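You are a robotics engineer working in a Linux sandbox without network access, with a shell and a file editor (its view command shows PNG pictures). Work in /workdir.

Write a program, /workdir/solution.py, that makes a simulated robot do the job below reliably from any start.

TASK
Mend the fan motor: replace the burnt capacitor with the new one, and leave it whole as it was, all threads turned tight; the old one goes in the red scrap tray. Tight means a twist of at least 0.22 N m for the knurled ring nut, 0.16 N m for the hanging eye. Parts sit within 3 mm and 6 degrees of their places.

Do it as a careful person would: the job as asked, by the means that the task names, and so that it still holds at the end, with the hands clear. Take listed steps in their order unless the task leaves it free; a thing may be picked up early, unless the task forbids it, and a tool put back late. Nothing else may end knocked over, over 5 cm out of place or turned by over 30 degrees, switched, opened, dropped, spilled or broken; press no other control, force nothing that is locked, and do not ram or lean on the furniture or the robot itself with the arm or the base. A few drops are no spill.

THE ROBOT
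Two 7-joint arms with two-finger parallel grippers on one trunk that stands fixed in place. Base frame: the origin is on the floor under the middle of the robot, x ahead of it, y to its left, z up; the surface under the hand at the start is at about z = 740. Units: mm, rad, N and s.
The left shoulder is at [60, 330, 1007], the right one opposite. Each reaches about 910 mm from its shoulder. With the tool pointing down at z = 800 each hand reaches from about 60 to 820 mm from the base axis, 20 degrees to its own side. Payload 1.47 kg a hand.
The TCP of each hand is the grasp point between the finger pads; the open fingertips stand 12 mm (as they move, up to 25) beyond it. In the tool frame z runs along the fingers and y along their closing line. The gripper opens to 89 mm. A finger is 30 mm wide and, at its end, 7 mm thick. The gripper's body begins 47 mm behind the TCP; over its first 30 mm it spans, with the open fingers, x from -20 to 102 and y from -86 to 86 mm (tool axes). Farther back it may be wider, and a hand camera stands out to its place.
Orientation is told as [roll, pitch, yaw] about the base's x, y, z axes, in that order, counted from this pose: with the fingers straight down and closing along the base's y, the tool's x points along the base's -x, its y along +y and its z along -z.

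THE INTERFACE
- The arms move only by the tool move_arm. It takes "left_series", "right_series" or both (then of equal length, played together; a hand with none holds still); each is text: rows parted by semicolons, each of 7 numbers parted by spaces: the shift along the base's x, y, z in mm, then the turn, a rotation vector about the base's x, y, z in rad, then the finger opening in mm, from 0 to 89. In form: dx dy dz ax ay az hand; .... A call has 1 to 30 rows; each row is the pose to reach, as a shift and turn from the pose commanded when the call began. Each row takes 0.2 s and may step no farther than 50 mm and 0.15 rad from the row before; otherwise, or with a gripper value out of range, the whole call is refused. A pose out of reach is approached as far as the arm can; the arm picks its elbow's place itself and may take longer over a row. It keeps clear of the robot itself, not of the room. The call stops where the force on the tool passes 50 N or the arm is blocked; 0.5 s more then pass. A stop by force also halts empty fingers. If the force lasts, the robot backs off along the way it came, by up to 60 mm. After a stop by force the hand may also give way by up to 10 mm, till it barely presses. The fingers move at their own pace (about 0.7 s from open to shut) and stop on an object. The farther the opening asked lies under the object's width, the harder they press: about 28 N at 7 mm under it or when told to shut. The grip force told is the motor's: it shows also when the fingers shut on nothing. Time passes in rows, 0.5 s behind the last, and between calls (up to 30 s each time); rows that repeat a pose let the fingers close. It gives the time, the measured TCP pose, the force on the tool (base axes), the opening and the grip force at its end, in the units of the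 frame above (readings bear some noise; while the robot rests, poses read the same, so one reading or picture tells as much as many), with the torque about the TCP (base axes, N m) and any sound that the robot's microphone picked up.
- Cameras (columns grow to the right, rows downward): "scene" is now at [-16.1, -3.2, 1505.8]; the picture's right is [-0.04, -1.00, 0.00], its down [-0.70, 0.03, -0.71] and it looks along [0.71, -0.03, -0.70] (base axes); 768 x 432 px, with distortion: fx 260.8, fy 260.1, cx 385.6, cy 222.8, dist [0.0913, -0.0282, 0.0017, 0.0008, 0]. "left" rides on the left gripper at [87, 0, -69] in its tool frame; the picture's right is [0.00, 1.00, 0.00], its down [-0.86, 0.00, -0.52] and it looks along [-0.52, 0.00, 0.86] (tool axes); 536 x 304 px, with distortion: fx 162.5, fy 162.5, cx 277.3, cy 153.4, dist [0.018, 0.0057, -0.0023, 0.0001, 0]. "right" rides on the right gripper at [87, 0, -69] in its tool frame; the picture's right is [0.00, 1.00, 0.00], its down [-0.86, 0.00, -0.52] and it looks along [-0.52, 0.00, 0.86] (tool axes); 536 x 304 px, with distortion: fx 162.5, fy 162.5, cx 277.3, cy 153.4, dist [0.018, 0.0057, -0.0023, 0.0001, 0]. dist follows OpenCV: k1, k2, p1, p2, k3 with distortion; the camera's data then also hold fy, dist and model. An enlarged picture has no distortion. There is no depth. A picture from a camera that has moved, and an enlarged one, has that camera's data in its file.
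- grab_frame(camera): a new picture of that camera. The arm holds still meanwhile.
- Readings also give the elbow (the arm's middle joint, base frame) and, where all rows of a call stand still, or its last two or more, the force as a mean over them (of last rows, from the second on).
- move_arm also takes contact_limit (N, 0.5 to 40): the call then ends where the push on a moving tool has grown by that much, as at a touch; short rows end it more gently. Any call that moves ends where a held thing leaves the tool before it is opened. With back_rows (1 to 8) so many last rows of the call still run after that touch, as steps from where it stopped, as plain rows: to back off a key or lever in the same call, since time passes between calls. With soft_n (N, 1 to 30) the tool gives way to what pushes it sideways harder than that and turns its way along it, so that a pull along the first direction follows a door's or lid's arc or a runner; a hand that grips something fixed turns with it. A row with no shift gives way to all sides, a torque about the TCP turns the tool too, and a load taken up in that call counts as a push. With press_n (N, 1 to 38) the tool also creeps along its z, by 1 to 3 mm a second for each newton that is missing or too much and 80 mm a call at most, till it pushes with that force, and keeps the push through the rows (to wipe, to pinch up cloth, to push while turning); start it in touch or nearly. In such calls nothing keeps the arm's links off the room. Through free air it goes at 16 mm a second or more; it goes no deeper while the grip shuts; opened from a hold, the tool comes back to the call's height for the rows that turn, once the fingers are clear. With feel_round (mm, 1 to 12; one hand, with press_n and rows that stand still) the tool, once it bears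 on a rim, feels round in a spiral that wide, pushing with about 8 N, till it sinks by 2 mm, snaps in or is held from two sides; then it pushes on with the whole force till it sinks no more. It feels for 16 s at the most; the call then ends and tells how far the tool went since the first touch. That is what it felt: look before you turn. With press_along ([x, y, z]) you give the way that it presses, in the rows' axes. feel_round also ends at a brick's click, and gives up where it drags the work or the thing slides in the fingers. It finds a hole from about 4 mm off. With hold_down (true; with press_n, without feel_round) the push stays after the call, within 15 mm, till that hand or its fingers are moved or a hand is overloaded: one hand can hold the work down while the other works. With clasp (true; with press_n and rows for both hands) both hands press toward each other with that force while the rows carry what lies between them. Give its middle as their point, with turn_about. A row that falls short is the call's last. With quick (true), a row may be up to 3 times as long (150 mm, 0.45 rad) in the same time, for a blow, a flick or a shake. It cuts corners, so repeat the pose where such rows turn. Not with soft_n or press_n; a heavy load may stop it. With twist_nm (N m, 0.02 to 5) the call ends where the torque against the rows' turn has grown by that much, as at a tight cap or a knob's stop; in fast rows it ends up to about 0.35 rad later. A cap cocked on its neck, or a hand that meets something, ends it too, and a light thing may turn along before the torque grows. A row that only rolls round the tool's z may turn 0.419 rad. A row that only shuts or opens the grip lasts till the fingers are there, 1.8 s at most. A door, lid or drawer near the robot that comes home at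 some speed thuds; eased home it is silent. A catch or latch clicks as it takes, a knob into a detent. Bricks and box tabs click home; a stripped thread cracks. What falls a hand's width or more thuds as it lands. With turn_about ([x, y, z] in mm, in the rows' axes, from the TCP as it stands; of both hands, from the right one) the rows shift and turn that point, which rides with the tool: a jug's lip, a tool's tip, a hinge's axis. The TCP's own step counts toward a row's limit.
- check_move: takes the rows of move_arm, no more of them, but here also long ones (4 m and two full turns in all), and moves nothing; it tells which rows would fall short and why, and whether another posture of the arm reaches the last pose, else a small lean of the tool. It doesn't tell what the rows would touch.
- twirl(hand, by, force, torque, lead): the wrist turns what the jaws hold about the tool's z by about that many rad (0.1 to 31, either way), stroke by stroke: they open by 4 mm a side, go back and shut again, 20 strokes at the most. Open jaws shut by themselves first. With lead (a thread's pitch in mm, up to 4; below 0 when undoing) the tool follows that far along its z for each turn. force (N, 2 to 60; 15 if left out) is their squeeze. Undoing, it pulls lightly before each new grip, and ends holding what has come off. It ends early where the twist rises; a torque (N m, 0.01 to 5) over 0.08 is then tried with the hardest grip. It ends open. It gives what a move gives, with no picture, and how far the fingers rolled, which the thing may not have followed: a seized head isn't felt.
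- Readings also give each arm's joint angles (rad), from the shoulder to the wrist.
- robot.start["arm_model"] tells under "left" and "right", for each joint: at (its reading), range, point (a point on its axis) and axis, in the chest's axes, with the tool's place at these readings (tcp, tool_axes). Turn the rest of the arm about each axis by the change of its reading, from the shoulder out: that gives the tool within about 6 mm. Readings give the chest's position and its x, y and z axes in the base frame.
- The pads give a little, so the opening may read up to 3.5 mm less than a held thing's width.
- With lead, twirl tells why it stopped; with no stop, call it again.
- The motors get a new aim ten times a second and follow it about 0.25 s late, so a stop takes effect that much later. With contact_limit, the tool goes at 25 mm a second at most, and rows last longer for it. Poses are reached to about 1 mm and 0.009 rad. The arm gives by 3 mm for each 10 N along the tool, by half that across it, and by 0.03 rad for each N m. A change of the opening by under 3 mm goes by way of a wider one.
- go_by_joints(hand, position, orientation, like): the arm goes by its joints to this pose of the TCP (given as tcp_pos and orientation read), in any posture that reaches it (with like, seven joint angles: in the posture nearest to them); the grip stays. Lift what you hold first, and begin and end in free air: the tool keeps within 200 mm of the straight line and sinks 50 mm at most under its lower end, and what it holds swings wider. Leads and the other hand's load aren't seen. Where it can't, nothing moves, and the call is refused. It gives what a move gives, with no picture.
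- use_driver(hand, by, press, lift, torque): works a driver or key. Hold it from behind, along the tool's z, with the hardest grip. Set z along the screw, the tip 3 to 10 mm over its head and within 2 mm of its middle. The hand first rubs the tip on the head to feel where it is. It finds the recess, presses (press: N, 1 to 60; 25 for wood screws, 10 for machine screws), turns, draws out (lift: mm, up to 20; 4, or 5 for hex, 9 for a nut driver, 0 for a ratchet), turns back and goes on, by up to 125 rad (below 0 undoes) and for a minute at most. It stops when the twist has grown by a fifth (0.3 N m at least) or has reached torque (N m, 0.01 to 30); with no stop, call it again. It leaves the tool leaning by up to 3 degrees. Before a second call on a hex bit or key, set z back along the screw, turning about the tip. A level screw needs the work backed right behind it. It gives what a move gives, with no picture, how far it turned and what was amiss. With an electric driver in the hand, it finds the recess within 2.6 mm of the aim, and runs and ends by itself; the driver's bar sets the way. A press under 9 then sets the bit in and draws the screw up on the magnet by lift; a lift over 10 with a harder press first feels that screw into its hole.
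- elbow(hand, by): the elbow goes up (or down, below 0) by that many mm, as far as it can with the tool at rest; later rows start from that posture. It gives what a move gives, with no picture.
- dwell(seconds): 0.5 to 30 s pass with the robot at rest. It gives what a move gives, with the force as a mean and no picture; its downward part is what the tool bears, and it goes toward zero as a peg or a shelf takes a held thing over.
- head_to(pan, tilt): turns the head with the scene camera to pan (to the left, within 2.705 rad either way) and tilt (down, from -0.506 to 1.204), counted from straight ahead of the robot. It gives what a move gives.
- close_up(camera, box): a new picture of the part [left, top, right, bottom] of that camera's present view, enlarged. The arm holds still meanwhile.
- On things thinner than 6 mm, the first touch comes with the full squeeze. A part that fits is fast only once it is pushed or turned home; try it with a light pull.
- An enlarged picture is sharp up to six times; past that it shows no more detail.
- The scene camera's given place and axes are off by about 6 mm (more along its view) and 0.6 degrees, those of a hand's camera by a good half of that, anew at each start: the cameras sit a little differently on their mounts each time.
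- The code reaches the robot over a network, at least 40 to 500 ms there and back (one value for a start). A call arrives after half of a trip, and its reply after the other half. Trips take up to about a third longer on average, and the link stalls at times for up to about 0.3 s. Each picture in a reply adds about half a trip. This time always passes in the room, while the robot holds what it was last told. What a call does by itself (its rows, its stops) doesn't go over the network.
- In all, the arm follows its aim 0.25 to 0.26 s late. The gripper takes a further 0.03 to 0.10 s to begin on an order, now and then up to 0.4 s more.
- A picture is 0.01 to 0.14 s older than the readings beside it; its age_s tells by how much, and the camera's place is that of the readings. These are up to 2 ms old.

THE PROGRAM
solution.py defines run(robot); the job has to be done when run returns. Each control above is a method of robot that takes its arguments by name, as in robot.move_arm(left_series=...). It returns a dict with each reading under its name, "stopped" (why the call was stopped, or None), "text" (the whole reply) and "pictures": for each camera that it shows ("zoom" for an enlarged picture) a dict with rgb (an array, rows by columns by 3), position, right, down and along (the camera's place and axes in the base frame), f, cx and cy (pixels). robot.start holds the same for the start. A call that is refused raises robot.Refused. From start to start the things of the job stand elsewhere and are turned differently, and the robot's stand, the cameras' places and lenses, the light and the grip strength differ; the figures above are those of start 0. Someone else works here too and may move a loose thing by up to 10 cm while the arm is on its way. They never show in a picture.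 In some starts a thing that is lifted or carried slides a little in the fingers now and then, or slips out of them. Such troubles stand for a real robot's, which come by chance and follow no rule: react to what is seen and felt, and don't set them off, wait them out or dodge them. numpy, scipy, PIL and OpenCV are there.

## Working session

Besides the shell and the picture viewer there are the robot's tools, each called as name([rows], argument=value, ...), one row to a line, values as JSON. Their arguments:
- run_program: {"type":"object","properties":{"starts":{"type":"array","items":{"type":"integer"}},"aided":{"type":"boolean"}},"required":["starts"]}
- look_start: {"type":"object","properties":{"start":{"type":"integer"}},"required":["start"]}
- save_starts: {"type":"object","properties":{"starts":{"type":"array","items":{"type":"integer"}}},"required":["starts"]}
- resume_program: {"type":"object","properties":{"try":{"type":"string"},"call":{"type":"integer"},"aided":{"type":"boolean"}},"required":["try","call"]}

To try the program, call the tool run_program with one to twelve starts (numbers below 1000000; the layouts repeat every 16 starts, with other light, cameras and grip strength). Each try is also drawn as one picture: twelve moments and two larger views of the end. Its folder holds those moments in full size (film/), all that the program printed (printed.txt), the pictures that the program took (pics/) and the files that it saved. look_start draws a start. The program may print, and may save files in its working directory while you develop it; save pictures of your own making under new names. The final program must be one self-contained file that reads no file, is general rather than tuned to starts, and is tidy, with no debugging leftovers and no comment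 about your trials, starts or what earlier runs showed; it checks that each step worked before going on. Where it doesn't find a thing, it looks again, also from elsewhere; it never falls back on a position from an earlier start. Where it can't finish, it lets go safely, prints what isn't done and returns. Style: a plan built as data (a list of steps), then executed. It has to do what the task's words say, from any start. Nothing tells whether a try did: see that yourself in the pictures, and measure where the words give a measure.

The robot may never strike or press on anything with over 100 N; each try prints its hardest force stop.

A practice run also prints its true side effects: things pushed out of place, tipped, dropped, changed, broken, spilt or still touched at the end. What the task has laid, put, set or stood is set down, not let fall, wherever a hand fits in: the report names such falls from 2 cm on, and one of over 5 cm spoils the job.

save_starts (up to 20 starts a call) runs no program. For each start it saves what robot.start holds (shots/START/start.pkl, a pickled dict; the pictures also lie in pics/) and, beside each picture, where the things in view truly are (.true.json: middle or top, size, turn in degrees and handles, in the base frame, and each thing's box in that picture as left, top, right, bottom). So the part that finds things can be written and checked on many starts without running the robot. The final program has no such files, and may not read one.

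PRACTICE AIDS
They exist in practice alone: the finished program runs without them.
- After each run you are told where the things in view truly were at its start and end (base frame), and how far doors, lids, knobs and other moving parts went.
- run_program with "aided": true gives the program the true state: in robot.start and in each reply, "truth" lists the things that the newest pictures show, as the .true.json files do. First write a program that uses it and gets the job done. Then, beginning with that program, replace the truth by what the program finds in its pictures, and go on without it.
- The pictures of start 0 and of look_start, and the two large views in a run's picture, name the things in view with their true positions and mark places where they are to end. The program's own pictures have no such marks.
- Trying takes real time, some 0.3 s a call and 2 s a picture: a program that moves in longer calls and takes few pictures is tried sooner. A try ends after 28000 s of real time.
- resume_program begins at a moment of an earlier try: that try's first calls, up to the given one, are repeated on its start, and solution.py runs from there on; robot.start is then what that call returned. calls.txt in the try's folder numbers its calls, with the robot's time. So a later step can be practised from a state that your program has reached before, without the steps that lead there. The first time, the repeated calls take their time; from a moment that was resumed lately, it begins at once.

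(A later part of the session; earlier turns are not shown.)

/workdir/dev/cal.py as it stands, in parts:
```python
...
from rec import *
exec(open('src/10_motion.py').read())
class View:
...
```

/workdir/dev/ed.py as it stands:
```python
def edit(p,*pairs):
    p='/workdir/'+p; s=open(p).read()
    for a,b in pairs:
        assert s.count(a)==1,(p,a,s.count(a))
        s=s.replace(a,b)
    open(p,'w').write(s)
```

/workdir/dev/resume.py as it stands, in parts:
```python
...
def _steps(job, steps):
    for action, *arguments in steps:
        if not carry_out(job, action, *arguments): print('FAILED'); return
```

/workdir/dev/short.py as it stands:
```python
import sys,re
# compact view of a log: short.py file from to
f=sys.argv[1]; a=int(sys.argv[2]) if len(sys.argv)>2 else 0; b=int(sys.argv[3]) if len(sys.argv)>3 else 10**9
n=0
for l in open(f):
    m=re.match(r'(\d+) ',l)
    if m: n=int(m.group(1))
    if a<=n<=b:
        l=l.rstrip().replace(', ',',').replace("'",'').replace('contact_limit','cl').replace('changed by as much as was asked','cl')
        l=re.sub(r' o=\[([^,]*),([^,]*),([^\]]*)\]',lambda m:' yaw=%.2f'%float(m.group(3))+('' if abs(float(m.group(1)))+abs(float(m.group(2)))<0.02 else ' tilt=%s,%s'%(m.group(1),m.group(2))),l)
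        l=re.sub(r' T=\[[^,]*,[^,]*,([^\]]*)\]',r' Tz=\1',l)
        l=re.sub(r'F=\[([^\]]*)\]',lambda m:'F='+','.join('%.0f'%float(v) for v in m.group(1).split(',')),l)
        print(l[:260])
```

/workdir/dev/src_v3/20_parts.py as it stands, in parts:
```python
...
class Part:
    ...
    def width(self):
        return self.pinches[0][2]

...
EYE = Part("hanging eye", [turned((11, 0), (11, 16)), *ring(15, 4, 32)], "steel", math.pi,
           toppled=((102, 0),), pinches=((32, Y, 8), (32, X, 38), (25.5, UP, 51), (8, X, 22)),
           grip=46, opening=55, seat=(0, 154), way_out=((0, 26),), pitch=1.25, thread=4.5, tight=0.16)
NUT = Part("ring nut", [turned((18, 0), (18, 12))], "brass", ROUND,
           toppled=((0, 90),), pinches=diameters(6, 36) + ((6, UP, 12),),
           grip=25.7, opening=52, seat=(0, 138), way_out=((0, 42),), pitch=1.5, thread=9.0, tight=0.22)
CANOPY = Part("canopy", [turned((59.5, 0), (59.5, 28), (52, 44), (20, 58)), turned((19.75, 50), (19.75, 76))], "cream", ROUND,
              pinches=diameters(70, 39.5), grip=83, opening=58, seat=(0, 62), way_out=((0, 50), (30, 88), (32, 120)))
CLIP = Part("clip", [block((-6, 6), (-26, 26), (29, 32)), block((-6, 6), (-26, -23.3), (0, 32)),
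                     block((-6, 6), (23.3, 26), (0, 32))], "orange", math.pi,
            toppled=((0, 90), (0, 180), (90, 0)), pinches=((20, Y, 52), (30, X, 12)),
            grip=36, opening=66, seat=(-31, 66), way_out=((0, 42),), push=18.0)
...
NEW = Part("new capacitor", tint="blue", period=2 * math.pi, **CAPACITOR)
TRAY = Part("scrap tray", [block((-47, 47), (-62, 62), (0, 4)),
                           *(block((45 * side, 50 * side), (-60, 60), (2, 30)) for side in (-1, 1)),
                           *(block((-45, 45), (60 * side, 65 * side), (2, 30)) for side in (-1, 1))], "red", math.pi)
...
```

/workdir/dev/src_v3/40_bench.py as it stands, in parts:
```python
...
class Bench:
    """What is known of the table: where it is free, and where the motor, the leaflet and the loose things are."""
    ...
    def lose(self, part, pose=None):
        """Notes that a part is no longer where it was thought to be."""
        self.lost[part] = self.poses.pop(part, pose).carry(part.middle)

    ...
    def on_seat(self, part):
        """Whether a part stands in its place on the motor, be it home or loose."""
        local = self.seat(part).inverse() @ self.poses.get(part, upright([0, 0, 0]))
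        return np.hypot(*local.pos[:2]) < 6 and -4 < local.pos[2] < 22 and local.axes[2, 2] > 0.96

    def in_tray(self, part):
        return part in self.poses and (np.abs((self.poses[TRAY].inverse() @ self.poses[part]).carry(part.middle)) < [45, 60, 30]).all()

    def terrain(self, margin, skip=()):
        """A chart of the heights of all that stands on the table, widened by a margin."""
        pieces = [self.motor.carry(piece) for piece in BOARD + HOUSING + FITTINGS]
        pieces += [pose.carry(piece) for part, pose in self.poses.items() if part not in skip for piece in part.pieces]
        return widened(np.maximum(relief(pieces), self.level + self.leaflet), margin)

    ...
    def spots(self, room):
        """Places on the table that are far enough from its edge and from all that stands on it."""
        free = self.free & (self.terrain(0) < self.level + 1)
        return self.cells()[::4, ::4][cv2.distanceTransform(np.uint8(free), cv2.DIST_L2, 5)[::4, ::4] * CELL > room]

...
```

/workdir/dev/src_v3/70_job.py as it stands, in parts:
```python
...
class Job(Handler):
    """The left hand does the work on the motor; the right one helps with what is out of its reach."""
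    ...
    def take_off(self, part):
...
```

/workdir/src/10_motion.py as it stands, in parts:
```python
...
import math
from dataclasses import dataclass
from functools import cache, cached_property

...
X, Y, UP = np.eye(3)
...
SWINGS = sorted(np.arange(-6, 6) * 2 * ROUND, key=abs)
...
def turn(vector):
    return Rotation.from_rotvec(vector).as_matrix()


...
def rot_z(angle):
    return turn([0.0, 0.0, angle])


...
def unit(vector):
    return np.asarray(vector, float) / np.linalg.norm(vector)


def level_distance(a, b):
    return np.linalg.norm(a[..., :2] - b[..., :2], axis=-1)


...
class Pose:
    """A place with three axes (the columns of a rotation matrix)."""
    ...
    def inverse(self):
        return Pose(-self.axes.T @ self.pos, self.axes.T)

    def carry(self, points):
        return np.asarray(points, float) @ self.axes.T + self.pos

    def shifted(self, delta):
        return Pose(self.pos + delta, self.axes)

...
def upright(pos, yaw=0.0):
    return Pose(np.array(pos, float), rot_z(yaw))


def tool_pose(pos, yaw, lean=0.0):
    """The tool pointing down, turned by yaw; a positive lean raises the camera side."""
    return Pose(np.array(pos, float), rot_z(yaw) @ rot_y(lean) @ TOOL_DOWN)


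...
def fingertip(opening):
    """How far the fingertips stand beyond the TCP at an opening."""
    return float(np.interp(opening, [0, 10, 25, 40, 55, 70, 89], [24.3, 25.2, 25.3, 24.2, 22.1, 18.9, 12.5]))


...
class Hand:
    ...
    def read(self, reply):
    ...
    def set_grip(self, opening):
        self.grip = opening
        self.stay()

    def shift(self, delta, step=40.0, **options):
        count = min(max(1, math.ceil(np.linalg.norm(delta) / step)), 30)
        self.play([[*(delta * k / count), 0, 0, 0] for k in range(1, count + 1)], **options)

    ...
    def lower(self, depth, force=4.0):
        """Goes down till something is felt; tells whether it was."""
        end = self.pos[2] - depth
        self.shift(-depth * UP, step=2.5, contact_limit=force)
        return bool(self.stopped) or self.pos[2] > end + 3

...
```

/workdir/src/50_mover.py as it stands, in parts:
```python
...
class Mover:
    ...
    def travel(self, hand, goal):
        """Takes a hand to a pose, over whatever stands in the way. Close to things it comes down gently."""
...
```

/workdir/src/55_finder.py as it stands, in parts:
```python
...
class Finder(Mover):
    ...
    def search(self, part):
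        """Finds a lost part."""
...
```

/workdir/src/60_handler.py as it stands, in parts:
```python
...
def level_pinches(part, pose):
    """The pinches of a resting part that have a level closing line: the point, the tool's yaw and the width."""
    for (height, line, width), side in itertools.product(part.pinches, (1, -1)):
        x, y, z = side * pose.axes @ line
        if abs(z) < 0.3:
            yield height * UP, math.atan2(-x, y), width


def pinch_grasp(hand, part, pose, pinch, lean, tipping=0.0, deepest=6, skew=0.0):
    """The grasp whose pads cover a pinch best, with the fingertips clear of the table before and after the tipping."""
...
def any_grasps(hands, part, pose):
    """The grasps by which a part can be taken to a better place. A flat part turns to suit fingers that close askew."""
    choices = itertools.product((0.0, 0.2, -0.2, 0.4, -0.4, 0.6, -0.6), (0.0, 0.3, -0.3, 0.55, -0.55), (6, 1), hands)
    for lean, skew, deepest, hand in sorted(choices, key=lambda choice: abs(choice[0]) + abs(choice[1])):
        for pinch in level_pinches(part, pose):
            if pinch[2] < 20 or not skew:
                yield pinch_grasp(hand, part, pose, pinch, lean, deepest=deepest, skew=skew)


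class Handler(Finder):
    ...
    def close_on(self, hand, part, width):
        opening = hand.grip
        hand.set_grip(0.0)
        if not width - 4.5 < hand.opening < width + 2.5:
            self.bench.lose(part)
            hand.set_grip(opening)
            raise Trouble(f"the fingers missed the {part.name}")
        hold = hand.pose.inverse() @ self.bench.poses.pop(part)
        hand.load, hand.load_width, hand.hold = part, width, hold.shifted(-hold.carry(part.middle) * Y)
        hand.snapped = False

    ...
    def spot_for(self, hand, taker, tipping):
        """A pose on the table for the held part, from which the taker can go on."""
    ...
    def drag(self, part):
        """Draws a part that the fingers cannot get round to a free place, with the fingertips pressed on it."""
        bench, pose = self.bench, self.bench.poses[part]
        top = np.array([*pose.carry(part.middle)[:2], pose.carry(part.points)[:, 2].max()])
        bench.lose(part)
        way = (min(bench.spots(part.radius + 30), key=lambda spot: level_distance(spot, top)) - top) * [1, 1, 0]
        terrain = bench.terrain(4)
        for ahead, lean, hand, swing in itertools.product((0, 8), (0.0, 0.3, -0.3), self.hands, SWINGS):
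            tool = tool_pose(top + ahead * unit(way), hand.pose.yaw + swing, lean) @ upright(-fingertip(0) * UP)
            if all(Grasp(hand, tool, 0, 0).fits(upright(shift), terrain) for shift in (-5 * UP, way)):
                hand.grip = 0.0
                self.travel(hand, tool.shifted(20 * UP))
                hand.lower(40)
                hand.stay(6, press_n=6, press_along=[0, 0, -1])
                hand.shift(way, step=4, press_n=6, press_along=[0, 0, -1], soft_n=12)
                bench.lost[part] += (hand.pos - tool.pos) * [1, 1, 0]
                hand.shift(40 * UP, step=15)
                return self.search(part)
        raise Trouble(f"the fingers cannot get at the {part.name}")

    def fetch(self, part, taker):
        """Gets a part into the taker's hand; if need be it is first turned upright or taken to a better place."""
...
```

```bash
cd /workdir && for s in 1 5; do python3 dev/short.py runs/037_start$s/log.txt 30 400 | grep "# [FP=S]\|press_n" | grep -v "array\|^ *\[" | sed 's/ j=.*//; s/levels.*score/s/' | cut -c1-190 | head -36; echo; done
```

```text
   # ===== search new capacitor
   # FIT new capacitor 2 views [494.9,-125.8,740.2] tilt 0 s 1.89 o 0.61 f 0.95 GOOD ERR [-1.1,0.2,0.2] yaw -0 true tilt 0 at [496.0,-126.0,754.0] cpu 3.2
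   # ===== search scrap tray
   # FIT scrap tray 2 views [642.0,-89.5,740.2] tilt 0 s 2.82 o 0.63 f 0.91 GOOD ERR [0.0,2.5,0.2] yaw 1 cpu 2.6
   # ===== drag new capacitor
43 t=82.3 l [6: 0 0 0 0 0 0 0]{press_n: 6,press_along: [0,0,-1]} p=[495.0,-126.5,792.2] yaw=0.69 F=-2,2,6 Tz=0.01 op=0.0
44 t=87.1 l [21: -58.9 -58.2 -0 0 0 0 0]{press_n: 6,press_along: [0,0,-1],soft_n: 12} p=[435.9,-185.8,792.3] yaw=0.69 F=-2,1,5 Tz=0.04 op=0.0
   # FIT new capacitor 2 views [436.2,-185.2,740.2] tilt 0 s 1.89 o 0.65 f 0.96 GOOD ERR [-0.8,-0.2,0.2] yaw -1 true tilt 0 at [437.0,-185.0,754.0] cpu 3.1
   # ===== topple hanging eye
   # FIT hanging eye 2 views [407.7,135.6,754.3] tilt 102 s 0.13 o 0.29 f 0.66 BAD ERR [2.8,3.6,-8.0] yaw -79 true tilt 75 at [406.0,157.0,757.0] cpu 4.5
   # SIGHT hanging eye [[516.0,-7.0,766.0],[616.0,-245.0,766.0],[687.0,-361.0,766.0],[509.0,223.0,804.0],[504.0,123.0,808.0],[579.0,3.0,778.0]] lt 75 at [406.0,157.0,757.0]
   # FIT hanging eye 2 views [552.0,-67.9,740.2] tilt 0 s -0.44 o 0.02 f 0.30 BAD ERR [146.0,-224.9,8.7] yaw -22 true tilt 75 at [406.0,157.0,757.0] cpu 4.1
   # FIT hanging eye 2 views [600.0,-187.7,740.2] tilt 0 s -0.28 o 0.05 f 0.30 BAD ERR [194.0,-344.7,8.7] yaw -79 true tilt 75 at [406.0,157.0,757.0] cpu 4.3
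   # FIT hanging eye 1 views [642.7,-391.0,740.2] tilt 0 s -0.34 o 0.07 f 0.30 BAD ERR [236.7,-548.0,8.7] yaw -31 true tilt 75 at [406.0,157.0,757.0] cpu 2.5
   # FIT hanging eye 2 views [523.8,185.7,740.2] tilt 0 s -0.07 o 0.34 f 0.44 BAD ERR [117.8,28.7,8.7] yaw -12 true tilt 75 at [406.0,157.0,757.0] cpu 4.7
   # FIT hanging eye 2 views [530.0,183.4,753.4] tilt 4 s -0.10 o 0.29 f 0.45 BAD ERR [123.9,24.7,21.8] yaw -14 true tilt 75 at [406.0,157.0,757.0] cpu 4.9
   # FIT hanging eye 2 views [592.0,26.2,754.3] tilt 102 s -0.19 o 0.19 f 0.56 BAD ERR [210.9,-130.9,-8.0] yaw 14 true tilt 75 at [406.0,157.0,757.0] cpu 3.7
   # SIGHT hanging eye [[398.0,168.0,766.0],[217.0,506.0,766.0],[486.0,116.0,807.0],[553.0,240.0,805.0],[538.0,58.0,808.0]] lt 75 at [406.0,157.0,757.0]
   # FIT hanging eye 2 views [414.3,157.9,740.2] tilt 0 s 0.28 o 0.33 f 0.73 BAD ERR [8.3,0.9,8.7] yaw -6 true tilt 75 at [406.0,157.0,757.0] cpu 2.9
   # FIT hanging eye 2 views [170.6,497.6,740.2] tilt 0 s -0.03 o 0.17 f 0.67 BAD ERR [-235.4,340.6,8.7] yaw -10 true tilt 75 at [406.0,157.0,757.0] cpu 4.5
   # FIT hanging eye 2 views [538.9,92.5,740.8] tilt 1 s 0.01 o 0.38 f 0.47 BAD ERR [133.1,-64.1,9.3] yaw 60 true tilt 75 at [406.0,157.0,757.0] cpu 5.1
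   # FIT hanging eye 2 views [530.2,184.0,753.2] tilt 1 s -0.06 o 0.32 f 0.45 BAD ERR [124.4,26.6,21.7] yaw -11 true tilt 75 at [406.0,157.0,757.0] cpu 3.9
   # FIT hanging eye 2 views [534.4,98.6,740.2] tilt 0 s 0.07 o 0.36 f 0.56 BAD ERR [128.4,-58.4,8.7] yaw 54 true tilt 75 at [406.0,157.0,757.0] cpu 5.8
   # SIGHT hanging eye [[416.0,162.0,766.0],[355.0,-44.0,766.0],[253.0,-216.0,766.0],[604.0,3.0,780.0],[522.0,195.0,819.0],[534.0,104.0,826.0]] lt 75 at [406.0,157.0,757.0]
   # FIT hanging eye 2 views [417.7,182.9,754.3] tilt 102 s 0.16 o 0.26 f 0.72 BAD ERR [2.1,2.9,-8.0] yaw 81 true tilt 75 at [406.0,157.0,757.0] cpu 3.3
   # FIT hanging eye 2 views [319.4,-84.6,740.2] tilt 0 s -0.56 o 0.01 f 0.30 BAD ERR [-86.6,-241.6,8.7] yaw -84 true tilt 75 at [406.0,157.0,757.0] cpu 3.4
   # FIT hanging eye 2 views [170.8,-206.4,740.2] tilt 0 s -0.12 o 0.14 f 0.59 BAD ERR [-235.2,-363.4,8.7] yaw -80 true tilt 75 at [406.0,157.0,757.0] cpu 3.1
   # FIT hanging eye 2 views [602.0,27.2,740.2] tilt 0 s -0.17 o 0.22 f 0.49 BAD ERR [196.0,-129.8,8.7] yaw 77 true tilt 75 at [406.0,157.0,757.0] cpu 3.5
   # FIT hanging eye 2 views [550.5,235.9,740.2] tilt 0 s -0.12 o 0.19 f 0.60 BAD ERR [144.5,78.9,8.7] yaw -20 true tilt 75 at [406.0,157.0,757.0] cpu 3.7
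   # FIT hanging eye 2 views [548.7,60.8,754.2] tilt 2 s -0.03 o 0.22 f 0.58 BAD ERR [143.0,-95.4,22.7] yaw -72 true tilt 75 at [406.0,157.0,757.0] cpu 4.0
   # SIGHT hanging eye [[420.0,153.0,766.0],[319.0,-383.0,766.0],[316.0,84.0,766.0],[594.0,43.0,797.0],[618.0,-8.0,790.0]] lt 75 at [406.0,157.0,757.0]
   # FIT hanging eye 2 views [346.4,-333.1,740.2] tilt 0 s -0.26 o 0.01 f 0.30 BAD ERR [-59.6,-490.1,8.7] yaw -35 true tilt 75 at [406.0,157.0,757.0] cpu 3.1
   # FIT hanging eye 2 views [312.8,37.8,740.2] tilt 0 s -0.55 o 0.04 f 0.30 BAD ERR [-93.2,-119.2,8.7] yaw -63 true tilt 75 at [406.0,157.0,757.0] cpu 3.1
   # FIT hanging eye 2 views [589.2,92.9,748.2] tilt 0 s -0.20 o 0.15 f 0.43 BAD ERR [183.2,-64.1,16.7] yaw 78 true tilt 75 at [406.0,157.0,757.0] cpu 3.9
   # FIT hanging eye 2 views [604.8,30.0,740.2] tilt 0 s -0.24 o 0.17 f 0.49 BAD ERR [198.8,-127.0,8.7] yaw -47 true tilt 75 at [406.0,157.0,757.0] cpu 3.8
   # SIGHT hanging eye [] lt 75 at [406.0,157.0,757.0]

   # ===== search new capacitor
   # FIT new capacitor 2 views [479.9,43.1,740.3] tilt 0 s 1.81 o 0.64 f 0.91 GOOD ERR [-0.1,0.1,0.3] yaw 1 true tilt 0 at [480.0,43.0,754.0] cpu 3.1
   # ===== search scrap tray
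   # FIT scrap tray 2 views [632.6,-159.6,740.3] tilt 0 s 3.20 o 0.76 f 0.90 GOOD ERR [2.6,0.4,0.3] yaw -0 cpu 1.8
   # ===== drag new capacitor
43 t=82.9 l [6: 0 0 0 0 0 0 0]{press_n: 6,press_along: [0,0,-1]} p=[481.6,42.7,792.4] yaw=0.16 F=-1,1,8 Tz=-0.04 op=0.1
44 t=87.2 l [19: -75.9 -3.08 -0 0 0 0 0]{press_n: 6,press_along: [0,0,-1],soft_n: 12} p=[406.7,39.5,792.1] yaw=0.16 F=3,1,6 Tz=-0.01 op=0.1
   # FIT new capacitor 2 views [404.9,40.4,740.3] tilt 0 s 1.38 o 0.56 f 0.79 GOOD ERR [-1.1,0.4,0.3] yaw -1 true tilt 0 at [406.0,40.0,754.0] cpu 2.8
   # ===== topple hanging eye
   # FIT hanging eye 2 views [386.5,232.8,754.4] tilt 102 s 1.05 o 0.70 f 0.75 GOOD ERR [-0.4,0.5,0.1] yaw -0 true tilt 102 at [381.0,208.0,749.0] cpu 4.5
   # FIT hanging eye 2 views [386.4,232.8,754.4] tilt 102 s 1.22 o 0.71 f 0.75 GOOD ERR [-0.3,0.5,0.1] yaw -0 true tilt 102 at [381.0,208.0,749.0] cpu 3.9
   # ===== drag hanging eye
114 t=211.4 l [6: 0 0 0 0 0 0 0]{press_n: 6,press_along: [0,0,-1]} p=[382.5,208.4,786.7] yaw=-1.71 F=0,1,6 Tz=0.0 op=0.0
115 t=212.6 l [3: 7.32 7.51 -0 0 0 0 0]{press_n: 6,press_along: [0,0,-1],soft_n: 12} p=[389.0,214.7,785.5] yaw=-1.71 F=-0,-2,6 Tz=0.01 op=0.0
   # FIT hanging eye 2 views [385.5,234.7,754.4] tilt 102 s 1.09 o 0.70 f 0.76 GOOD ERR [-0.8,1.1,0.1] yaw 0 true tilt 102 at [382.0,209.0,749.0] cpu 3.8
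   # ===== drag hanging eye
125 t=232.8 l [6: 0 0 0 0 0 0 0]{press_n: 6,press_along: [0,0,-1]} p=[383.2,210.0,786.9] yaw=-1.71 F=-0,0,6 Tz=0.01 op=0.0
126 t=234.0 l [3: 6.8 5.87 -0 0 0 0 0]{press_n: 6,press_along: [0,0,-1],soft_n: 12} p=[389.4,215.6,785.5] yaw=-1.71 F=-0,-2,4 Tz=0.0 op=0.0
   # FIT hanging eye 2 views [385.4,234.8,754.4] tilt 102 s 1.14 o 0.72 f 0.75 GOOD ERR [0.3,1.0,0.1] yaw -0 true tilt 102 at [382.0,209.0,749.0] cpu 4.1
   # ===== put_aside ring nut
   # SET ring nut [596.0,408.0,740.3] yaw -2.58
   # ===== drag ring nut
197 t=360.9 l [6: 0 0 0 0 0 0 0]{press_n: 6,press_along: [0,0,-1]} p=[595.8,408.3,776.4] yaw=-0.74 F=-3,-0,5 Tz=0.04 op=0.1
198 t=361.7 l [1: -0.492 -0.657 -0 0 0 0 0]{press_n: 6,press_along: [0,0,-1],soft_n: 12} p=[595.8,408.3,776.4] yaw=-0.74 F=-4,0,5 Tz=0.02 op=0.1
   # FIT ring nut 2 views [596.9,408.7,740.3] tilt 0 s 1.73 o 0.77 f 0.77 GOOD ERR [-0.1,-0.3,0.3] yaw -4 true tilt 0 at [597.0,409.0,746.0] cpu 1.9
   # ===== put_aside canopy
   # SET canopy [388.0,376.0,740.3] yaw 0.52
   # ===== drag canopy
224 t=412.0 l [6: 0 0 0 0 0 0 0]{press_n: 6,press_along: [0,0,-1]} p=[389.1,376.3,840.4] yaw=1.30 F=-0,-0,6 Tz=0.0 op=0.1
225 t=412.8 l [1: -0.113 0.0457 -0 0 0 0 0]{press_n: 6,press_along: [0,0,-1],soft_n: 12} p=[389.1,376.3,840.4] yaw=1.30 F=-1,-1,6 Tz=0.03 op=0.1
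   # FIT canopy 2 views [386.9,377.7,740.3] tilt 0 s 1.43 o 0.69 f 0.97 GOOD ERR [-1.1,1.7,0.3] yaw 0 true tilt 0 at [388.0,376.0,778.0] cpu 0.5
   # ===== see_socket
   # SOCKET ERR [0.1,0.0,0.3] yaw -0 true tilt 0 at [569.0,200.0,822.0]
   # ===== topple clip
   # FIT clip 2 views [339.0,135.3,772.3] tilt 180 s 1.89 o 0.86 f 0.84 GOOD ERR [-0.0,0.3,0.3] yaw -0 true tilt 180 at [339.0,135.0,756.0] cpu 2.8
   # FIT clip 2 views [339.1,135.2,772.3] tilt 180 s 2.09 o 0.88 f 0.87 GOOD ERR [0.1,0.2,0.3] yaw -0 true tilt 180 at [339.0,135.0,756.0] cpu 2.2
```

```bash
cd /workdir && for p in "hanging eye" "ring nut" "clip" "canopy" "burnt capacitor" "new capacitor"; do echo "$p:"; for r in runs/02[2-5]_* runs/027_* runs/03[24]_*; do grep -h "FIT $p" $r/log.txt 2>/dev/null | grep -o "true tilt [0-9]*" | sort -u; done | awk '{print $3}' | sort -n | uniq -c | awk '{printf "%s×%s ", $2, $1}'; echo; done; grep -c "cannot get at" runs/0[23]*/log.txt | grep -v ":0"; cat runs/02[2-5]_*/log.txt runs/03[24]_*/log.txt | grep -c "slipped out"
```

```text
hanging eye:
0×44 92×1 94×1 96×1 98×1 102×18 
ring nut:
0×50 7×1 90×4 180×6 
clip:
0×50 90×13 180×2 
canopy:
0×46 7×2 44×5 45×3 46×1 135×2 136×1 180×1 
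burnt capacitor:
0×43 90×10 93×1 180×1 
new capacitor:
0×59 2×1 90×7 180×3 
runs/022_start36/log.txt:7
runs/022_start43/log.txt:7
runs/023_start49/log.txt:3
runs/023_start52/log.txt:6
runs/023_start56/log.txt:2
runs/025_start29/log.txt:1
runs/032_start8/log.txt:1
runs/034_start14/log.txt:6
runs/034_start5/log.txt:4
149
```

```bash
cd /workdir && python3 - <<'E'
exec(open('/workdir/dev/ed.py').read())
edit('src/10_motion.py', ('from dataclasses import dataclass\n','from dataclasses import dataclass, replace\n'))
edit('src/60_handler.py',
('''    """The pinches of a resting part that have a level closing line: the point, the tool's yaw and the width."""''',
 '''    """The pinches of a resting part that have a fairly level closing line: the lower finger's aim, the yaw, the width."""'''),
('''            yield height * UP, math.atan2(-x, y), width
''','''            yield height * UP - abs(z) * width / 2 * pose.axes[2], math.atan2(-x, y), width
'''),
('''    choices = itertools.product((0.0, 0.2, -0.2, 0.4, -0.4, 0.6, -0.6), (0.0, 0.3, -0.3, 0.55, -0.55), (6, 1), hands)
''','''    floor = (part.points @ pose.axes[2]).min()
    choices = itertools.product((0.0, 0.2, -0.2, 0.4, -0.4, 0.6, -0.6), (0.0, 0.3, -0.3, 0.55, -0.55), (6, 1), hands)
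'''),
('''            if pinch[2] < 20 or not skew:
                yield pinch_grasp(hand, part, pose, pinch, lean, deepest=deepest, skew=skew)
''','''            if (pinch[2] < 20 or not skew) and (pinch[0] @ pose.axes[2] > floor + 4 or not lean):
                yield (grasp := pinch_grasp(hand, part, pose, pinch, lean, deepest=deepest, skew=skew))
                if hand.side == "left" and not skew:
                    yield replace(grasp, opening=grasp.width + 9)
'''),
('''        top = np.array([*pose.carry(part.middle)[:2], pose.carry(part.points)[:, 2].max()])
''','''        top = np.array([*pose.carry(part.pinches[0][0] * UP)[:2], pose.carry(part.points)[:, 2].max()])
'''),
('''                hand.lower(40)
''','''                hand.lower(20 + top[2] - bench.level)
'''))
E
cat > dev/r_a.py <<'E'
def _topple(job, part):
    hand = job.left
    if job.bench.on_seat(part): job.take_off(part)
    else: job.fetch(part, hand)
    pose = job.spot_for(hand, hand, 0.0)
    tool = pose @ hand.hold.inverse()
    tool = Pose(tool.pos + 12 * UP, turn(0.9 * unit(tool.axes[:, 1] + 0.6 * tool.axes[:, 0])) @ tool.axes)
    job.travel(hand, tool)
    hand.load = None; hand.set_grip(80); hand.shift(60 * UP)
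    job.bench.lose(part, hand.pose.shifted(-60 * UP) @ hand.hold)
    job.search(part)
Job.topple = _topple; _topple.__name__ = 'topple'
_spots = Bench.spots
_dirs = itertools.cycle([0, 2.4, 4.8, 1.2, 3.6])
def _drag(job, part):
    here = job.bench.poses[part].pos; d = rot_z(next(_dirs)) @ X
    Bench.spots = lambda s, room: [p for p in _spots(s, room) if (p - here) @ d > 45]
    try: job.drag(part)
    finally: Bench.spots = _spots
Job.dragged = _drag; _drag.__name__ = 'dragged'
def run(robot):
    job = Job(robot)
    _steps(job, [(Job.survey,), (Job.measure_motor,), (Job.note_eye,), (Job.search, NEW), (Job.search, TRAY), (Job.topple, EYE), *[(Job.dragged, EYE)] * 4,
                 (Job.put_aside, NUT), (Job.dragged, NUT), (Job.put_aside, CANOPY), (Job.dragged, CANOPY), (Job.see_socket,), (Job.topple, CLIP), *[(Job.dragged, CLIP)] * 3, (Job.rest,)])
E
./build.sh dev/watch.py dev/resume.py dev/r_a.py dev/log.py
```

```text
1798 solution.py
```

run_program(starts=[3,12], aided=true)

```text
start 3: the program ran to its end; ended at 665 s after 338 calls; force stops 0; side effects: none; picture: runs/038_start3/film.png
truly, at the start (base frame, mm): canopy middle [700.0, 100.0, 840.0], turned -90.0 degrees; new capacitor middle [590.0, -130.0, 754.0], turned -142.0 degrees; knurled ring nut middle [700.0, 100.0, 884.0], turned -90.0 degrees; hanging eye middle [700.0, 100.0, 920.0], turned -90.0 degrees; fan scrap tray top [730.0, -260.0, 744.0], turned -90.0 degrees
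truly, at the end (base frame, mm): canopy middle [707.0, 345.0, 778.0], turned -60.0 degrees; new capacitor middle [590.0, -130.0, 754.0], turned -142.0 degrees; retaining clip middle [504.0, -14.0, 756.0], turned -51.0 degrees; knurled ring nut middle [471.0, 88.0, 746.0], turned 84.0 degrees; hanging eye middle [445.0, 167.0, 748.0], turned -139.0 degrees; burnt capacitor middle [669.0, 100.0, 820.0], turned -90.0 degrees; fan scrap tray top [730.0, -260.0, 744.0], turned -90.0 degrees

start 12: the program ran to its end; ended at 197 s after 96 calls; force stops 0; side effects: none; picture: runs/038_start12/film.png
truly, at the start (base frame, mm): canopy middle [700.0, 150.0, 840.0], turned -90.0 degrees; new capacitor middle [720.0, -40.0, 754.0], turned 133.0 degrees; knurled ring nut middle [700.0, 150.0, 884.0], turned -90.0 degrees; hanging eye middle [700.0, 150.0, 920.0], turned -90.0 degrees; fan scrap tray top [730.0, -210.0, 744.0], turned -90.0 degrees
truly, at the end (base frame, mm): canopy middle [700.0, 150.0, 840.0], turned -90.0 degrees; new capacitor middle [720.0, -40.0, 754.0], turned 133.0 degrees; knurled ring nut middle [700.0, 150.0, 884.0], turned -90.0 degrees; hanging eye middle [444.0, 52.0, 749.0], turned -105.0 degrees; fan scrap tray top [730.0, -210.0, 744.0], turned -90.0 degrees; leaflet middle [939.0, 195.0, 873.0], turned -77.0 degrees; red scrap tray middle [730.0, -210.0, 755.0], turned -90.0 degrees
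  3.71544650e+01],
       [ 1.38581930e+01, -4.00000000e+00,  3.77402515e+01],
       [ 1.52724066e+01, -3.69551813e+00,  3.83260379e+01],
       [ 1.64713189e+01, -2.82842712e+00,  3.88226437e+01],
       [ 1.72724066e+01, -1.53073373e+00,  3.91544650e+01]]), array([[ 1.75537111e+01,  0.00000000e+00,  3.92709852e+01],
       [ 1.72724066e+01,  1.53073373e+00,  3.91544650e+01],
       [ 1.64713189e+01,  2.82842712e+00,  3.88226437e+01],
       [ 1.52724066e+01,  3.69551813e+00,  3.83260379e+01],
       [ 1.38581930e+01,  4.00000000e+00,  3.77402515e+01],
       [ 1.24439794e+01,  3.69551813e+00,  3.71544650e+01],
       [ 1.12450671e+01,  2.82842712e+00,  3.66578593e+01],
       [ 1.04439794e+01,  1.53073373e+00,  3.63260379e+01],
       [ 1.01626749e+01,  4.89858720e-16,  3.62095178e+01],
       [ 1.04439794e+01, -1.53073373e+00,  3.63260379e+01],
       [ 1.12450671e+01, -2.82842712e+00,  3.66578593e+01],
       [ 1.24439794e+01, -3.69551813e+00,  3.71544650e+01],
       [ 1.38581930e+01, -4.00000000e+00,  3.77402515e+01],
       [ 1.52724066e+01, -3.69551813e+00,  3.83260379e+01],
       [ 1.64713189e+01, -2.82842712e+00,  3.88226437e+01],
       [ 1.72724066e+01, -1.53073373e+00,  3.91544650e+01],
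       [ 1.90000000e+01,  0.00000000e+00,  3.20000000e+01],
       [ 1.86955181e+01,  1.53073373e+00,  3.20000000e+01],
       [ 1.78284271e+01,  2.82842712e+00,  3.20000000e+01],
       [ 1.65307337e+01,  3.69551813e+00,  3.20000000e+01],
       [ 1.50000000e+01,  4.00000000e+00,  3.20000000e+01],
       [ 1.34692663e+01,  3.69551813e+00,  3.20000000e+01],
       [ 1.21715729e+01,  2.82842712e+00,  3.20000000e+01],
       [ 1.13044819e+01,  1.53073373e+00,  3.20000000e+01],
       [ 1.10000000e+01,  4.89858720e-16,  3.20000000e+01],
       [ 1.13044819e+01, -1.53073373e+00,  3.20000000e+01],
       [ 1.21715729e+01, -2.82842712e+00,  3.20000000e+01],
       [ 1.34692663e+01, -3.69551813e+00,  3.20000000e+01],
       [ 1.50000000e+01, -4.00000000e+00,  3.20000000e+01],
       [ 1.65307337e+01, -3.69551813e+00,  3.20000000e+01],
       [ 1.78284271e+01, -2.82842712e+00,  3.20000000e+01],
       [ 1.86955181e+01, -1.53073373e+00,  3.20000000e+01]])], tint='steel', period=3.141592653589793, toppled=((102, 0),), pinches=((32, array([0., 1., 0.]), 8), (32, array([1., 0., 0.]), 38), (25.5, array([0., 0., 1.]), 51), (8, array([1., 0., 0.]), 22)), grip=46, opening=55, seat=(0, 154), way_out=((0, 26),), push=5.0, pitch=1.25, thread=4.5, tight=0.16).
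CRASH
[96] FAILED
```

```bash
cd /workdir && for s in 3 12; do python3 dev/short.py runs/038_start$s/log.txt 60 400 | grep "# [FP=S]\|soft_n: 12\|Error" | grep -v "array\|^ *\[" | sed 's/ j=.*//; s/levels.*score/s/; s/{press_n.*soft_n: 12}//; s/cpu.*//' | cut -c1-170 | head -44; echo; done; grep -A14 "CRASH" runs/038_start12/log.txt | cut -c1-140 | head -20
```

```text
   # FIT hanging eye 2 views [491.9,129.6,754.2] tilt 102 s 1.07 o 0.71 f 0.73 GOOD ERR [-0.4,0.4,-0.1] yaw -0 true tilt 102 at [507.0,109.0,749.0] 
   # ===== dragged hanging eye
108 t=209.8 l [30: 37.7 144 -0 0 0 0 0] p=[549.0,248.0,764.3] yaw=-1.13 F=-1,-4,6 Tz=0.04 op=0.2
   # FIT hanging eye 2 views [605.9,230.1,740.1] tilt 0 s -0.27 o 0.15 f 0.40 BAD ERR [98.9,121.1,16.6] yaw -18 true tilt 102 at [507.0,109.0,749.0] 
   # SIGHT hanging eye [[505.0,133.0,766.0],[435.0,-116.0,766.0],[392.0,-189.0,766.0],[658.0,221.0,793.0],[596.0,162.0,803.0],[740.0,214.0,784.0]] t 102 at [507.0,109.0,7
   # FIT hanging eye 2 views [490.7,129.2,754.2] tilt 102 s 1.06 o 0.74 f 0.74 GOOD ERR [-0.8,0.7,-0.1] yaw -1 true tilt 102 at [507.0,109.0,749.0] 
   # FIT hanging eye 2 views [490.8,129.3,754.2] tilt 102 s 1.23 o 0.74 f 0.72 GOOD ERR [-0.7,0.8,-0.1] yaw -1 true tilt 102 at [507.0,109.0,749.0] 
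   # ===== dragged hanging eye
129 t=256.2 l [22: -58.3 63.2 -0 0 0 0 0] p=[452.7,168.4,785.6] yaw=-1.12 F=1,0,7 Tz=-0.02 op=0.1
   # FIT hanging eye 2 views [429.3,186.3,754.2] tilt 102 s 1.18 o 0.76 f 0.74 GOOD ERR [-0.7,0.1,-0.1] yaw -0 true tilt 102 at [446.0,167.0,749.0] 
   # ===== dragged hanging eye
140 t=278.1 l [7: 2.68 -26.2 -0 0 0 0 0] p=[451.4,136.0,773.2] yaw=-1.12 F=1,-0,0 Tz=-0.01 op=0.2
   # FIT hanging eye 2 views [428.7,185.6,754.2] tilt 102 s 1.09 o 0.68 f 0.75 GOOD ERR [-0.0,0.7,0.9] yaw 1 true tilt 102 at [445.0,166.0,748.0] 
   # FIT hanging eye 2 views [428.7,186.0,754.2] tilt 102 s 1.03 o 0.62 f 0.73 GOOD ERR [-0.3,0.8,0.9] yaw -0 true tilt 102 at [445.0,166.0,748.0] 
   # ===== dragged hanging eye
155 t=311.9 l [17: 35.3 54.1 -0 0 0 0 0] p=[484.3,217.0,764.4] yaw=-1.12 F=-2,-3,5 Tz=0.0 op=0.1
   # FIT hanging eye 2 views [428.3,188.5,754.2] tilt 102 s 0.40 o 0.43 f 0.72 GOOD ERR [2.0,5.0,0.9] yaw 7 true tilt 102 at [445.0,167.0,748.0] 
   # FIT hanging eye 2 views [428.2,185.4,754.2] tilt 102 s 1.04 o 0.63 f 0.73 GOOD ERR [-0.4,-0.3,0.9] yaw 0 true tilt 102 at [445.0,167.0,748.0] 
   # ===== put_aside ring nut
   # SET ring nut [516.0,104.0,740.1] yaw 3.02
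   # ===== dragged ring nut
235 t=461.7 l [13: -47.5 -16.3 -0 0 0 0 0] p=[472.3,88.8,776.4] yaw=-1.42 F=2,-0,6 Tz=-0.03 op=0.0
   # FIT ring nut 2 views [471.2,88.7,740.1] tilt 0 s 2.02 o 0.79 f 0.85 GOOD ERR [0.2,0.7,0.1] yaw 7 true tilt 0 at [471.0,88.0,746.0] 
   # ===== put_aside canopy
   # SET canopy [660.0,344.0,740.1] yaw 0.52
   # ===== dragged canopy
264 t=515.5 l [12: 47.2 0.887 -0 0 0 0 0] p=[708.8,344.9,840.2] yaw=1.32 F=-1,0,6 Tz=-0.03 op=0.0
   # FIT canopy 2 views [704.6,345.4,740.1] tilt 0 s 1.29 o 0.60 f 0.97 GOOD ERR [-2.4,0.4,0.1] yaw -3 true tilt 0 at [707.0,345.0,778.0] 
   # ===== see_socket
   # SOCKET ERR [-0.1,-0.2,0.1] yaw -0 true tilt 0 at [669.0,100.0,822.0]
   # ===== topple clip
   # FIT clip 2 views [498.4,-49.8,746.1] tilt 90 s 1.69 o 0.84 f 0.85 GOOD ERR [0.0,-0.9,0.1] yaw 0 true tilt 90 at [510.0,-38.0,746.0] 
   # FIT clip 2 views [497.7,-49.1,746.1] tilt 90 s 2.18 o 0.81 f 0.85 GOOD ERR [-0.6,-0.1,0.1] yaw 0 true tilt 90 at [510.0,-38.0,746.0] 
   # ===== dragged clip
303 t=586.8 l [13: -28.3 43.4 -0 0 0 0 0] p=[484.2,7.0,776.3] yaw=0.69 F=2,-1,5 Tz=-0.04 op=0.0
   # FIT clip 2 views [472.3,-10.9,746.1] tilt 90 s 2.17 o 0.86 f 0.85 GOOD ERR [-0.8,-0.2,0.1] yaw -1 true tilt 90 at [485.0,0.0,746.0] 
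   # ===== dragged clip
314 t=611.6 l [15: -3.12 -58.5 -0 0 0 0 0] p=[484.1,-56.0,768.5] yaw=0.68 F=-0,-0,0 Tz=0.0 op=0.1
   # FIT clip 2 views [472.0,-46.1,746.1] tilt 90 s 2.13 o 0.86 f 0.85 GOOD ERR [0.1,0.2,0.1] yaw -1 true tilt 90 at [484.0,-36.0,746.0] 
   # FIT clip 2 views [471.7,-46.2,746.1] tilt 90 s 2.34 o 0.85 f 0.86 GOOD ERR [-0.1,0.2,0.1] yaw -1 true tilt 90 at [484.0,-36.0,746.0] 
   # ===== dragged clip
330 t=645.8 l [8: 13.1 25.2 -0 0 0 0 0] p=[500.6,-10.4,767.3] yaw=0.68 F=-0,-1,6 Tz=0.0 op=0.0
   # FIT clip 2 views [503.5,-14.4,772.1] tilt 180 s 1.86 o 0.81 f 0.85 GOOD ERR [-0.5,-0.4,0.1] yaw -0 true tilt 180 at [504.0,-14.0,756.0] 
   # ===== rest

   # PRINT Trouble: the hanging eye slipped out of the fingers.
   # PRINT FAILED

   # CRASH Traceback (most recent call last):
  File "solution.py", line 1631, in carry_out
    action(job, *arguments)
    ~~~~~~^^^^^^^^^^^^^^^^^
  File "solution.py", line 1724, in _topple
    else: job.fetch(part, hand)
          ~~~~~~~~~^^^^^^^^^^^^
  File "solution.py", line 1360, in fetch
    grasp, _ = self.choose_grasp(part, taker, hands)
               ~~~~~~~~~~~~~~~~~^^^^^^^^^^^^^^^^^^^^
  File "solution.py", line 1307, in choose_grasp
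    pose = self.bench.poses[part]
           ~~~~~~~~~~~~~~~~^^^^^^
KeyError: Part(name='hanging eye', pieces=[array([[ 1.10000000e+01,  0.00000000e+00,  0.00000000e+00],
       [ 1.07886381e+01,  2.14599354e+00,  0.00000000e+00],
--
   # CRASH Traceback (most recent call last):
  File "solution.py", line 1631, in carry_out
    action(job, *arguments)
    ~~~~~~^^^^^^^^^^^^^^^^^
```

```bash
cd /workdir && python3 - <<'E'
exec(open('/workdir/dev/ed.py').read())
edit('src/60_handler.py',
('''        terrain = bench.terrain(4)
        for ahead, lean, hand, swing in itertools.product((0, 8), (0.0, 0.3, -0.3), self.hands, SWINGS):
            tool = tool_pose(top + ahead * unit(way), hand.pose.yaw + swing, lean) @ upright(-fingertip(0) * UP)
''','''        terrain, lengthwise = bench.terrain(4), math.atan2(-pose.axes[0, 2], pose.axes[1, 2])
        yaws = sorted(lengthwise + np.array(SWINGS), key=lambda yaw: abs(math.sin(yaw - lengthwise)))
        for ahead, lean, yaw, hand in itertools.product((0, 8), (0.0, 0.3, -0.3), yaws, self.hands):
            tool = tool_pose(top + ahead * unit(way), yaw, lean) @ upright(-fingertip(0) * UP)
'''))
edit('dev/r_a.py', ('''    if job.bench.on_seat(part)''','''    job.search(part)
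    if job.bench.on_seat(part)'''),
('''*[(Job.dragged, EYE)] * 4,
                 (Job.put_aside, NUT), (Job.dragged, NUT), (Job.put_aside, CANOPY), (Job.dragged, CANOPY), (Job.see_socket,), (Job.topple, CLIP), *[(Job.dragged, CLIP)] * 3, (Job.rest,)])''','''*[(Job.dragged, EYE)] * 6, (Job.rest,)])'''))
E
./build.sh dev/watch.py dev/resume.py dev/r_a.py dev/log.py
```

```text
1799 solution.py
```

run_program(starts=[3,9], aided=true)

```text
start 3: the program ran to its end; ended at 374 s after 182 calls; force stops 0; side effects: none; picture: runs/039_start3/film.png
truly, at the start (base frame, mm): canopy middle [700.0, 100.0, 840.0], turned -90.0 degrees; new capacitor middle [590.0, -130.0, 754.0], turned -142.0 degrees; knurled ring nut middle [700.0, 100.0, 884.0], turned -90.0 degrees; hanging eye middle [700.0, 100.0, 920.0], turned -90.0 degrees; fan scrap tray top [730.0, -260.0, 744.0], turned -90.0 degrees
truly, at the end (base frame, mm): canopy middle [700.0, 100.0, 840.0], turned -90.0 degrees; new capacitor middle [590.0, -130.0, 754.0], turned -142.0 degrees; knurled ring nut middle [700.0, 100.0, 884.0], turned -90.0 degrees; hanging eye middle [524.0, 221.0, 749.0], turned -9.0 degrees; fan scrap tray top [730.0, -260.0, 744.0], turned -90.0 degrees

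start 9: the program ran to its end; ended at 382 s after 181 calls; force stops 0; side effects: none; picture: runs/039_start9/film.png
truly, at the start (base frame, mm): canopy middle [650.0, 200.0, 840.0], turned -90.0 degrees; new capacitor middle [703.0, -18.0, 754.0], turned -9.0 degrees; knurled ring nut middle [650.0, 200.0, 884.0], turned -90.0 degrees; hanging eye middle [650.0, 200.0, 920.0], turned -90.0 degrees; fan scrap tray top [680.0, -160.0, 744.0], turned -90.0 degrees
truly, at the end (base frame, mm): canopy middle [650.0, 200.0, 840.0], turned -90.0 degrees; new capacitor middle [703.0, -18.0, 754.0], turned -9.0 degrees; knurled ring nut middle [650.0, 200.0, 884.0], turned -90.0 degrees; hanging eye middle [414.0, 413.0, 748.0], turned -133.0 degrees; fan scrap tray top [680.0, -160.0, 744.0], turned -90.0 degrees
```

```bash
cd /workdir && for s in 3 9; do python3 dev/short.py runs/039_start$s/log.txt 60 400 | grep "# [FP]\|soft_n: 12\|Error" | grep -v "array\|^ *\[" | sed 's/ j=.*//; s/levels.*score/s/; s/{press_n.*soft_n: 12}//; s/cpu.*//' | cut -c1-170 | head -30; echo; done
```

```text
   # FIT hanging eye 2 views [464.9,131.1,754.3] tilt 102 s 0.95 o 0.68 f 0.75 GOOD ERR [-0.1,1.2,-0.0] yaw 0 true tilt 102 at [463.0,105.0,749.0] 
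   # FIT hanging eye 2 views [464.8,130.8,754.3] tilt 102 s 1.10 o 0.67 f 0.73 GOOD ERR [-0.2,1.0,-0.0] yaw 0 true tilt 102 at [463.0,105.0,749.0] 
119 t=226.2 l [14: 53.7 4.37 -0 0 0 0 0] p=[516.4,103.8,777.0] yaw=3.06 F=-3,-0,7 Tz=0.06 op=0.0
   # FIT hanging eye 2 views [519.5,134.7,754.3] tilt 102 s 1.23 o 0.73 f 0.76 GOOD ERR [0.4,1.0,1.0] yaw -1 true tilt 102 at [516.0,109.0,748.0] 
130 t=253.6 l [17: -47.6 48.4 -0 0 0 0 0] p=[470.1,150.3,777.2] yaw=3.02 F=1,-2,5 Tz=-0.03 op=0.1
   # FIT hanging eye 2 views [471.1,182.0,754.3] tilt 102 s 1.13 o 0.68 f 0.76 GOOD ERR [0.5,0.2,1.0] yaw -0 true tilt 102 at [468.0,157.0,748.0] 
141 t=276.9 l [4: 0.209 -14.9 -0 0 0 0 0] p=[468.5,135.8,775.1] yaw=3.04 F=-0,3,5 Tz=0.0 op=0.2
   # FIT hanging eye 2 views [478.9,172.4,754.3] tilt 102 s 0.98 o 0.62 f 0.75 GOOD ERR [1.4,0.3,-0.0] yaw -8 true tilt 102 at [471.0,148.0,749.0] 
152 t=304.2 l [20: 29.3 73.8 -0 0 0 0 0] p=[500.9,215.7,776.8] yaw=2.88 F=-1,-2,7 Tz=0.0 op=0.0
   # FIT hanging eye 2 views [504.5,246.6,754.3] tilt 102 s 0.97 o 0.63 f 0.76 GOOD ERR [0.6,0.8,-0.0] yaw 0 true tilt 102 at [501.0,221.0,749.0] 
163 t=329.1 l [9: -32.8 0.483 -0 0 0 0 0] p=[472.0,214.5,777.0] yaw=3.03 F=3,0,5 Tz=0.0 op=0.1
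   # FIT hanging eye 2 views [477.2,246.3,754.3] tilt 102 s 1.28 o 0.74 f 0.76 GOOD ERR [-0.0,0.6,-0.0] yaw -0 true tilt 102 at [474.0,221.0,749.0] 
174 t=356.1 l [15: 58.8 0.69 -0 0 0 0 0] p=[533.0,215.4,775.9] yaw=3.02 F=0,-0,4 Tz=0.02 op=0.1
   # FIT hanging eye 2 views [530.7,245.7,754.3] tilt 102 s 1.14 o 0.71 f 0.76 GOOD ERR [1.0,0.4,-0.0] yaw -4 true tilt 102 at [524.0,221.0,749.0] 

   # FIT hanging eye 2 views [442.5,222.0,754.4] tilt 102 s 1.31 o 0.80 f 0.71 GOOD ERR [-0.1,0.2,0.1] yaw 0 true tilt 102 at [460.0,204.0,749.0] 
   # FIT hanging eye 2 views [442.4,222.2,754.4] tilt 102 s 1.42 o 0.81 f 0.70 GOOD ERR [-0.1,0.3,0.1] yaw 0 true tilt 102 at [460.0,204.0,749.0] 
113 t=218.8 l [30: 35.7 144 -0 0 0 0 0] p=[502.2,345.3,776.7] yaw=-2.37 F=-2,-0,6 Tz=0.02 op=0.1
   # FIT hanging eye 2 views [480.1,368.5,754.4] tilt 102 s 1.00 o 0.61 f 0.76 GOOD ERR [-0.4,1.0,0.1] yaw -7 true tilt 102 at [496.0,348.0,749.0] 
124 t=246.8 l [20: -63.5 48 -0 0 0 0 0] p=[439.7,391.5,776.7] yaw=-2.48 F=3,-4,6 Tz=-0.02 op=0.0
   # FIT hanging eye 2 views [416.8,415.8,754.4] tilt 102 s 1.00 o 0.61 f 0.76 GOOD ERR [0.3,1.2,0.1] yaw -8 true tilt 102 at [432.0,395.0,749.0] 
135 t=272.2 l [8: -0.217 -31.2 -0 0 0 0 0] p=[436.9,358.4,772.4] yaw=-2.47 F=0,2,7 Tz=0.02 op=0.0
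   # FIT hanging eye 2 views [415.4,403.3,754.4] tilt 102 s 0.97 o 0.59 f 0.76 GOOD ERR [-0.7,0.9,1.1] yaw -4 true tilt 102 at [433.0,384.0,748.0] 
   # FIT hanging eye 2 views [416.6,404.1,754.4] tilt 102 s 1.05 o 0.59 f 0.76 GOOD ERR [-0.4,1.0,1.1] yaw -6 true tilt 102 at [433.0,384.0,748.0] 
151 t=311.1 l [16: 15.3 59.9 -0 0 0 0 0] p=[453.6,439.0,776.5] yaw=-2.44 F=-0,-1,6 Tz=0.05 op=0.0
   # FIT hanging eye 2 views [431.5,462.9,754.4] tilt 102 s 0.93 o 0.58 f 0.76 GOOD ERR [-0.0,1.2,1.1] yaw -5 true tilt 102 at [448.0,443.0,748.0] 
162 t=337.6 l [15: -48.1 -31.4 -0 0 0 0 0] p=[408.0,409.1,776.6] yaw=-2.43 F=3,2,7 Tz=-0.04 op=0.0
   # FIT hanging eye 2 views [380.9,430.0,754.4] tilt 102 s 1.25 o 0.71 f 0.77 GOOD ERR [-0.5,0.3,1.1] yaw 1 true tilt 102 at [400.0,413.0,748.0] 
173 t=363.5 l [8: 31.8 -1.09 -0 0 0 0 0] p=[435.3,406.7,773.2] yaw=-2.30 F=-2,1,5 Tz=-0.02 op=0.0
   # FIT hanging eye 2 views [395.2,431.5,754.4] tilt 102 s 1.25 o 0.74 f 0.76 GOOD ERR [-0.9,1.1,1.1] yaw -1 true tilt 102 at [414.0,413.0,748.0] 
```

```bash
cd /workdir && python3 - <<'E'
exec(open('/workdir/dev/ed.py').read())
edit('src/60_handler.py',
('''        bench.lose(part)
        way = (min(bench.spots(part.radius + 30), key=lambda spot: level_distance(spot, top)) - top) * [1, 1, 0]
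''','''        spots = [bench.poses[TRAY].pos] if bench.in_tray(part) else bench.spots(part.radius + 30)
        way = (min(spots, key=lambda spot: level_distance(spot, top)) - top) * [1, 1, 0]
        bench.lose(part)
'''))
E
./build.sh dev/watch.py dev/inject.py dev/log.py
```

```text
1773 solution.py
```

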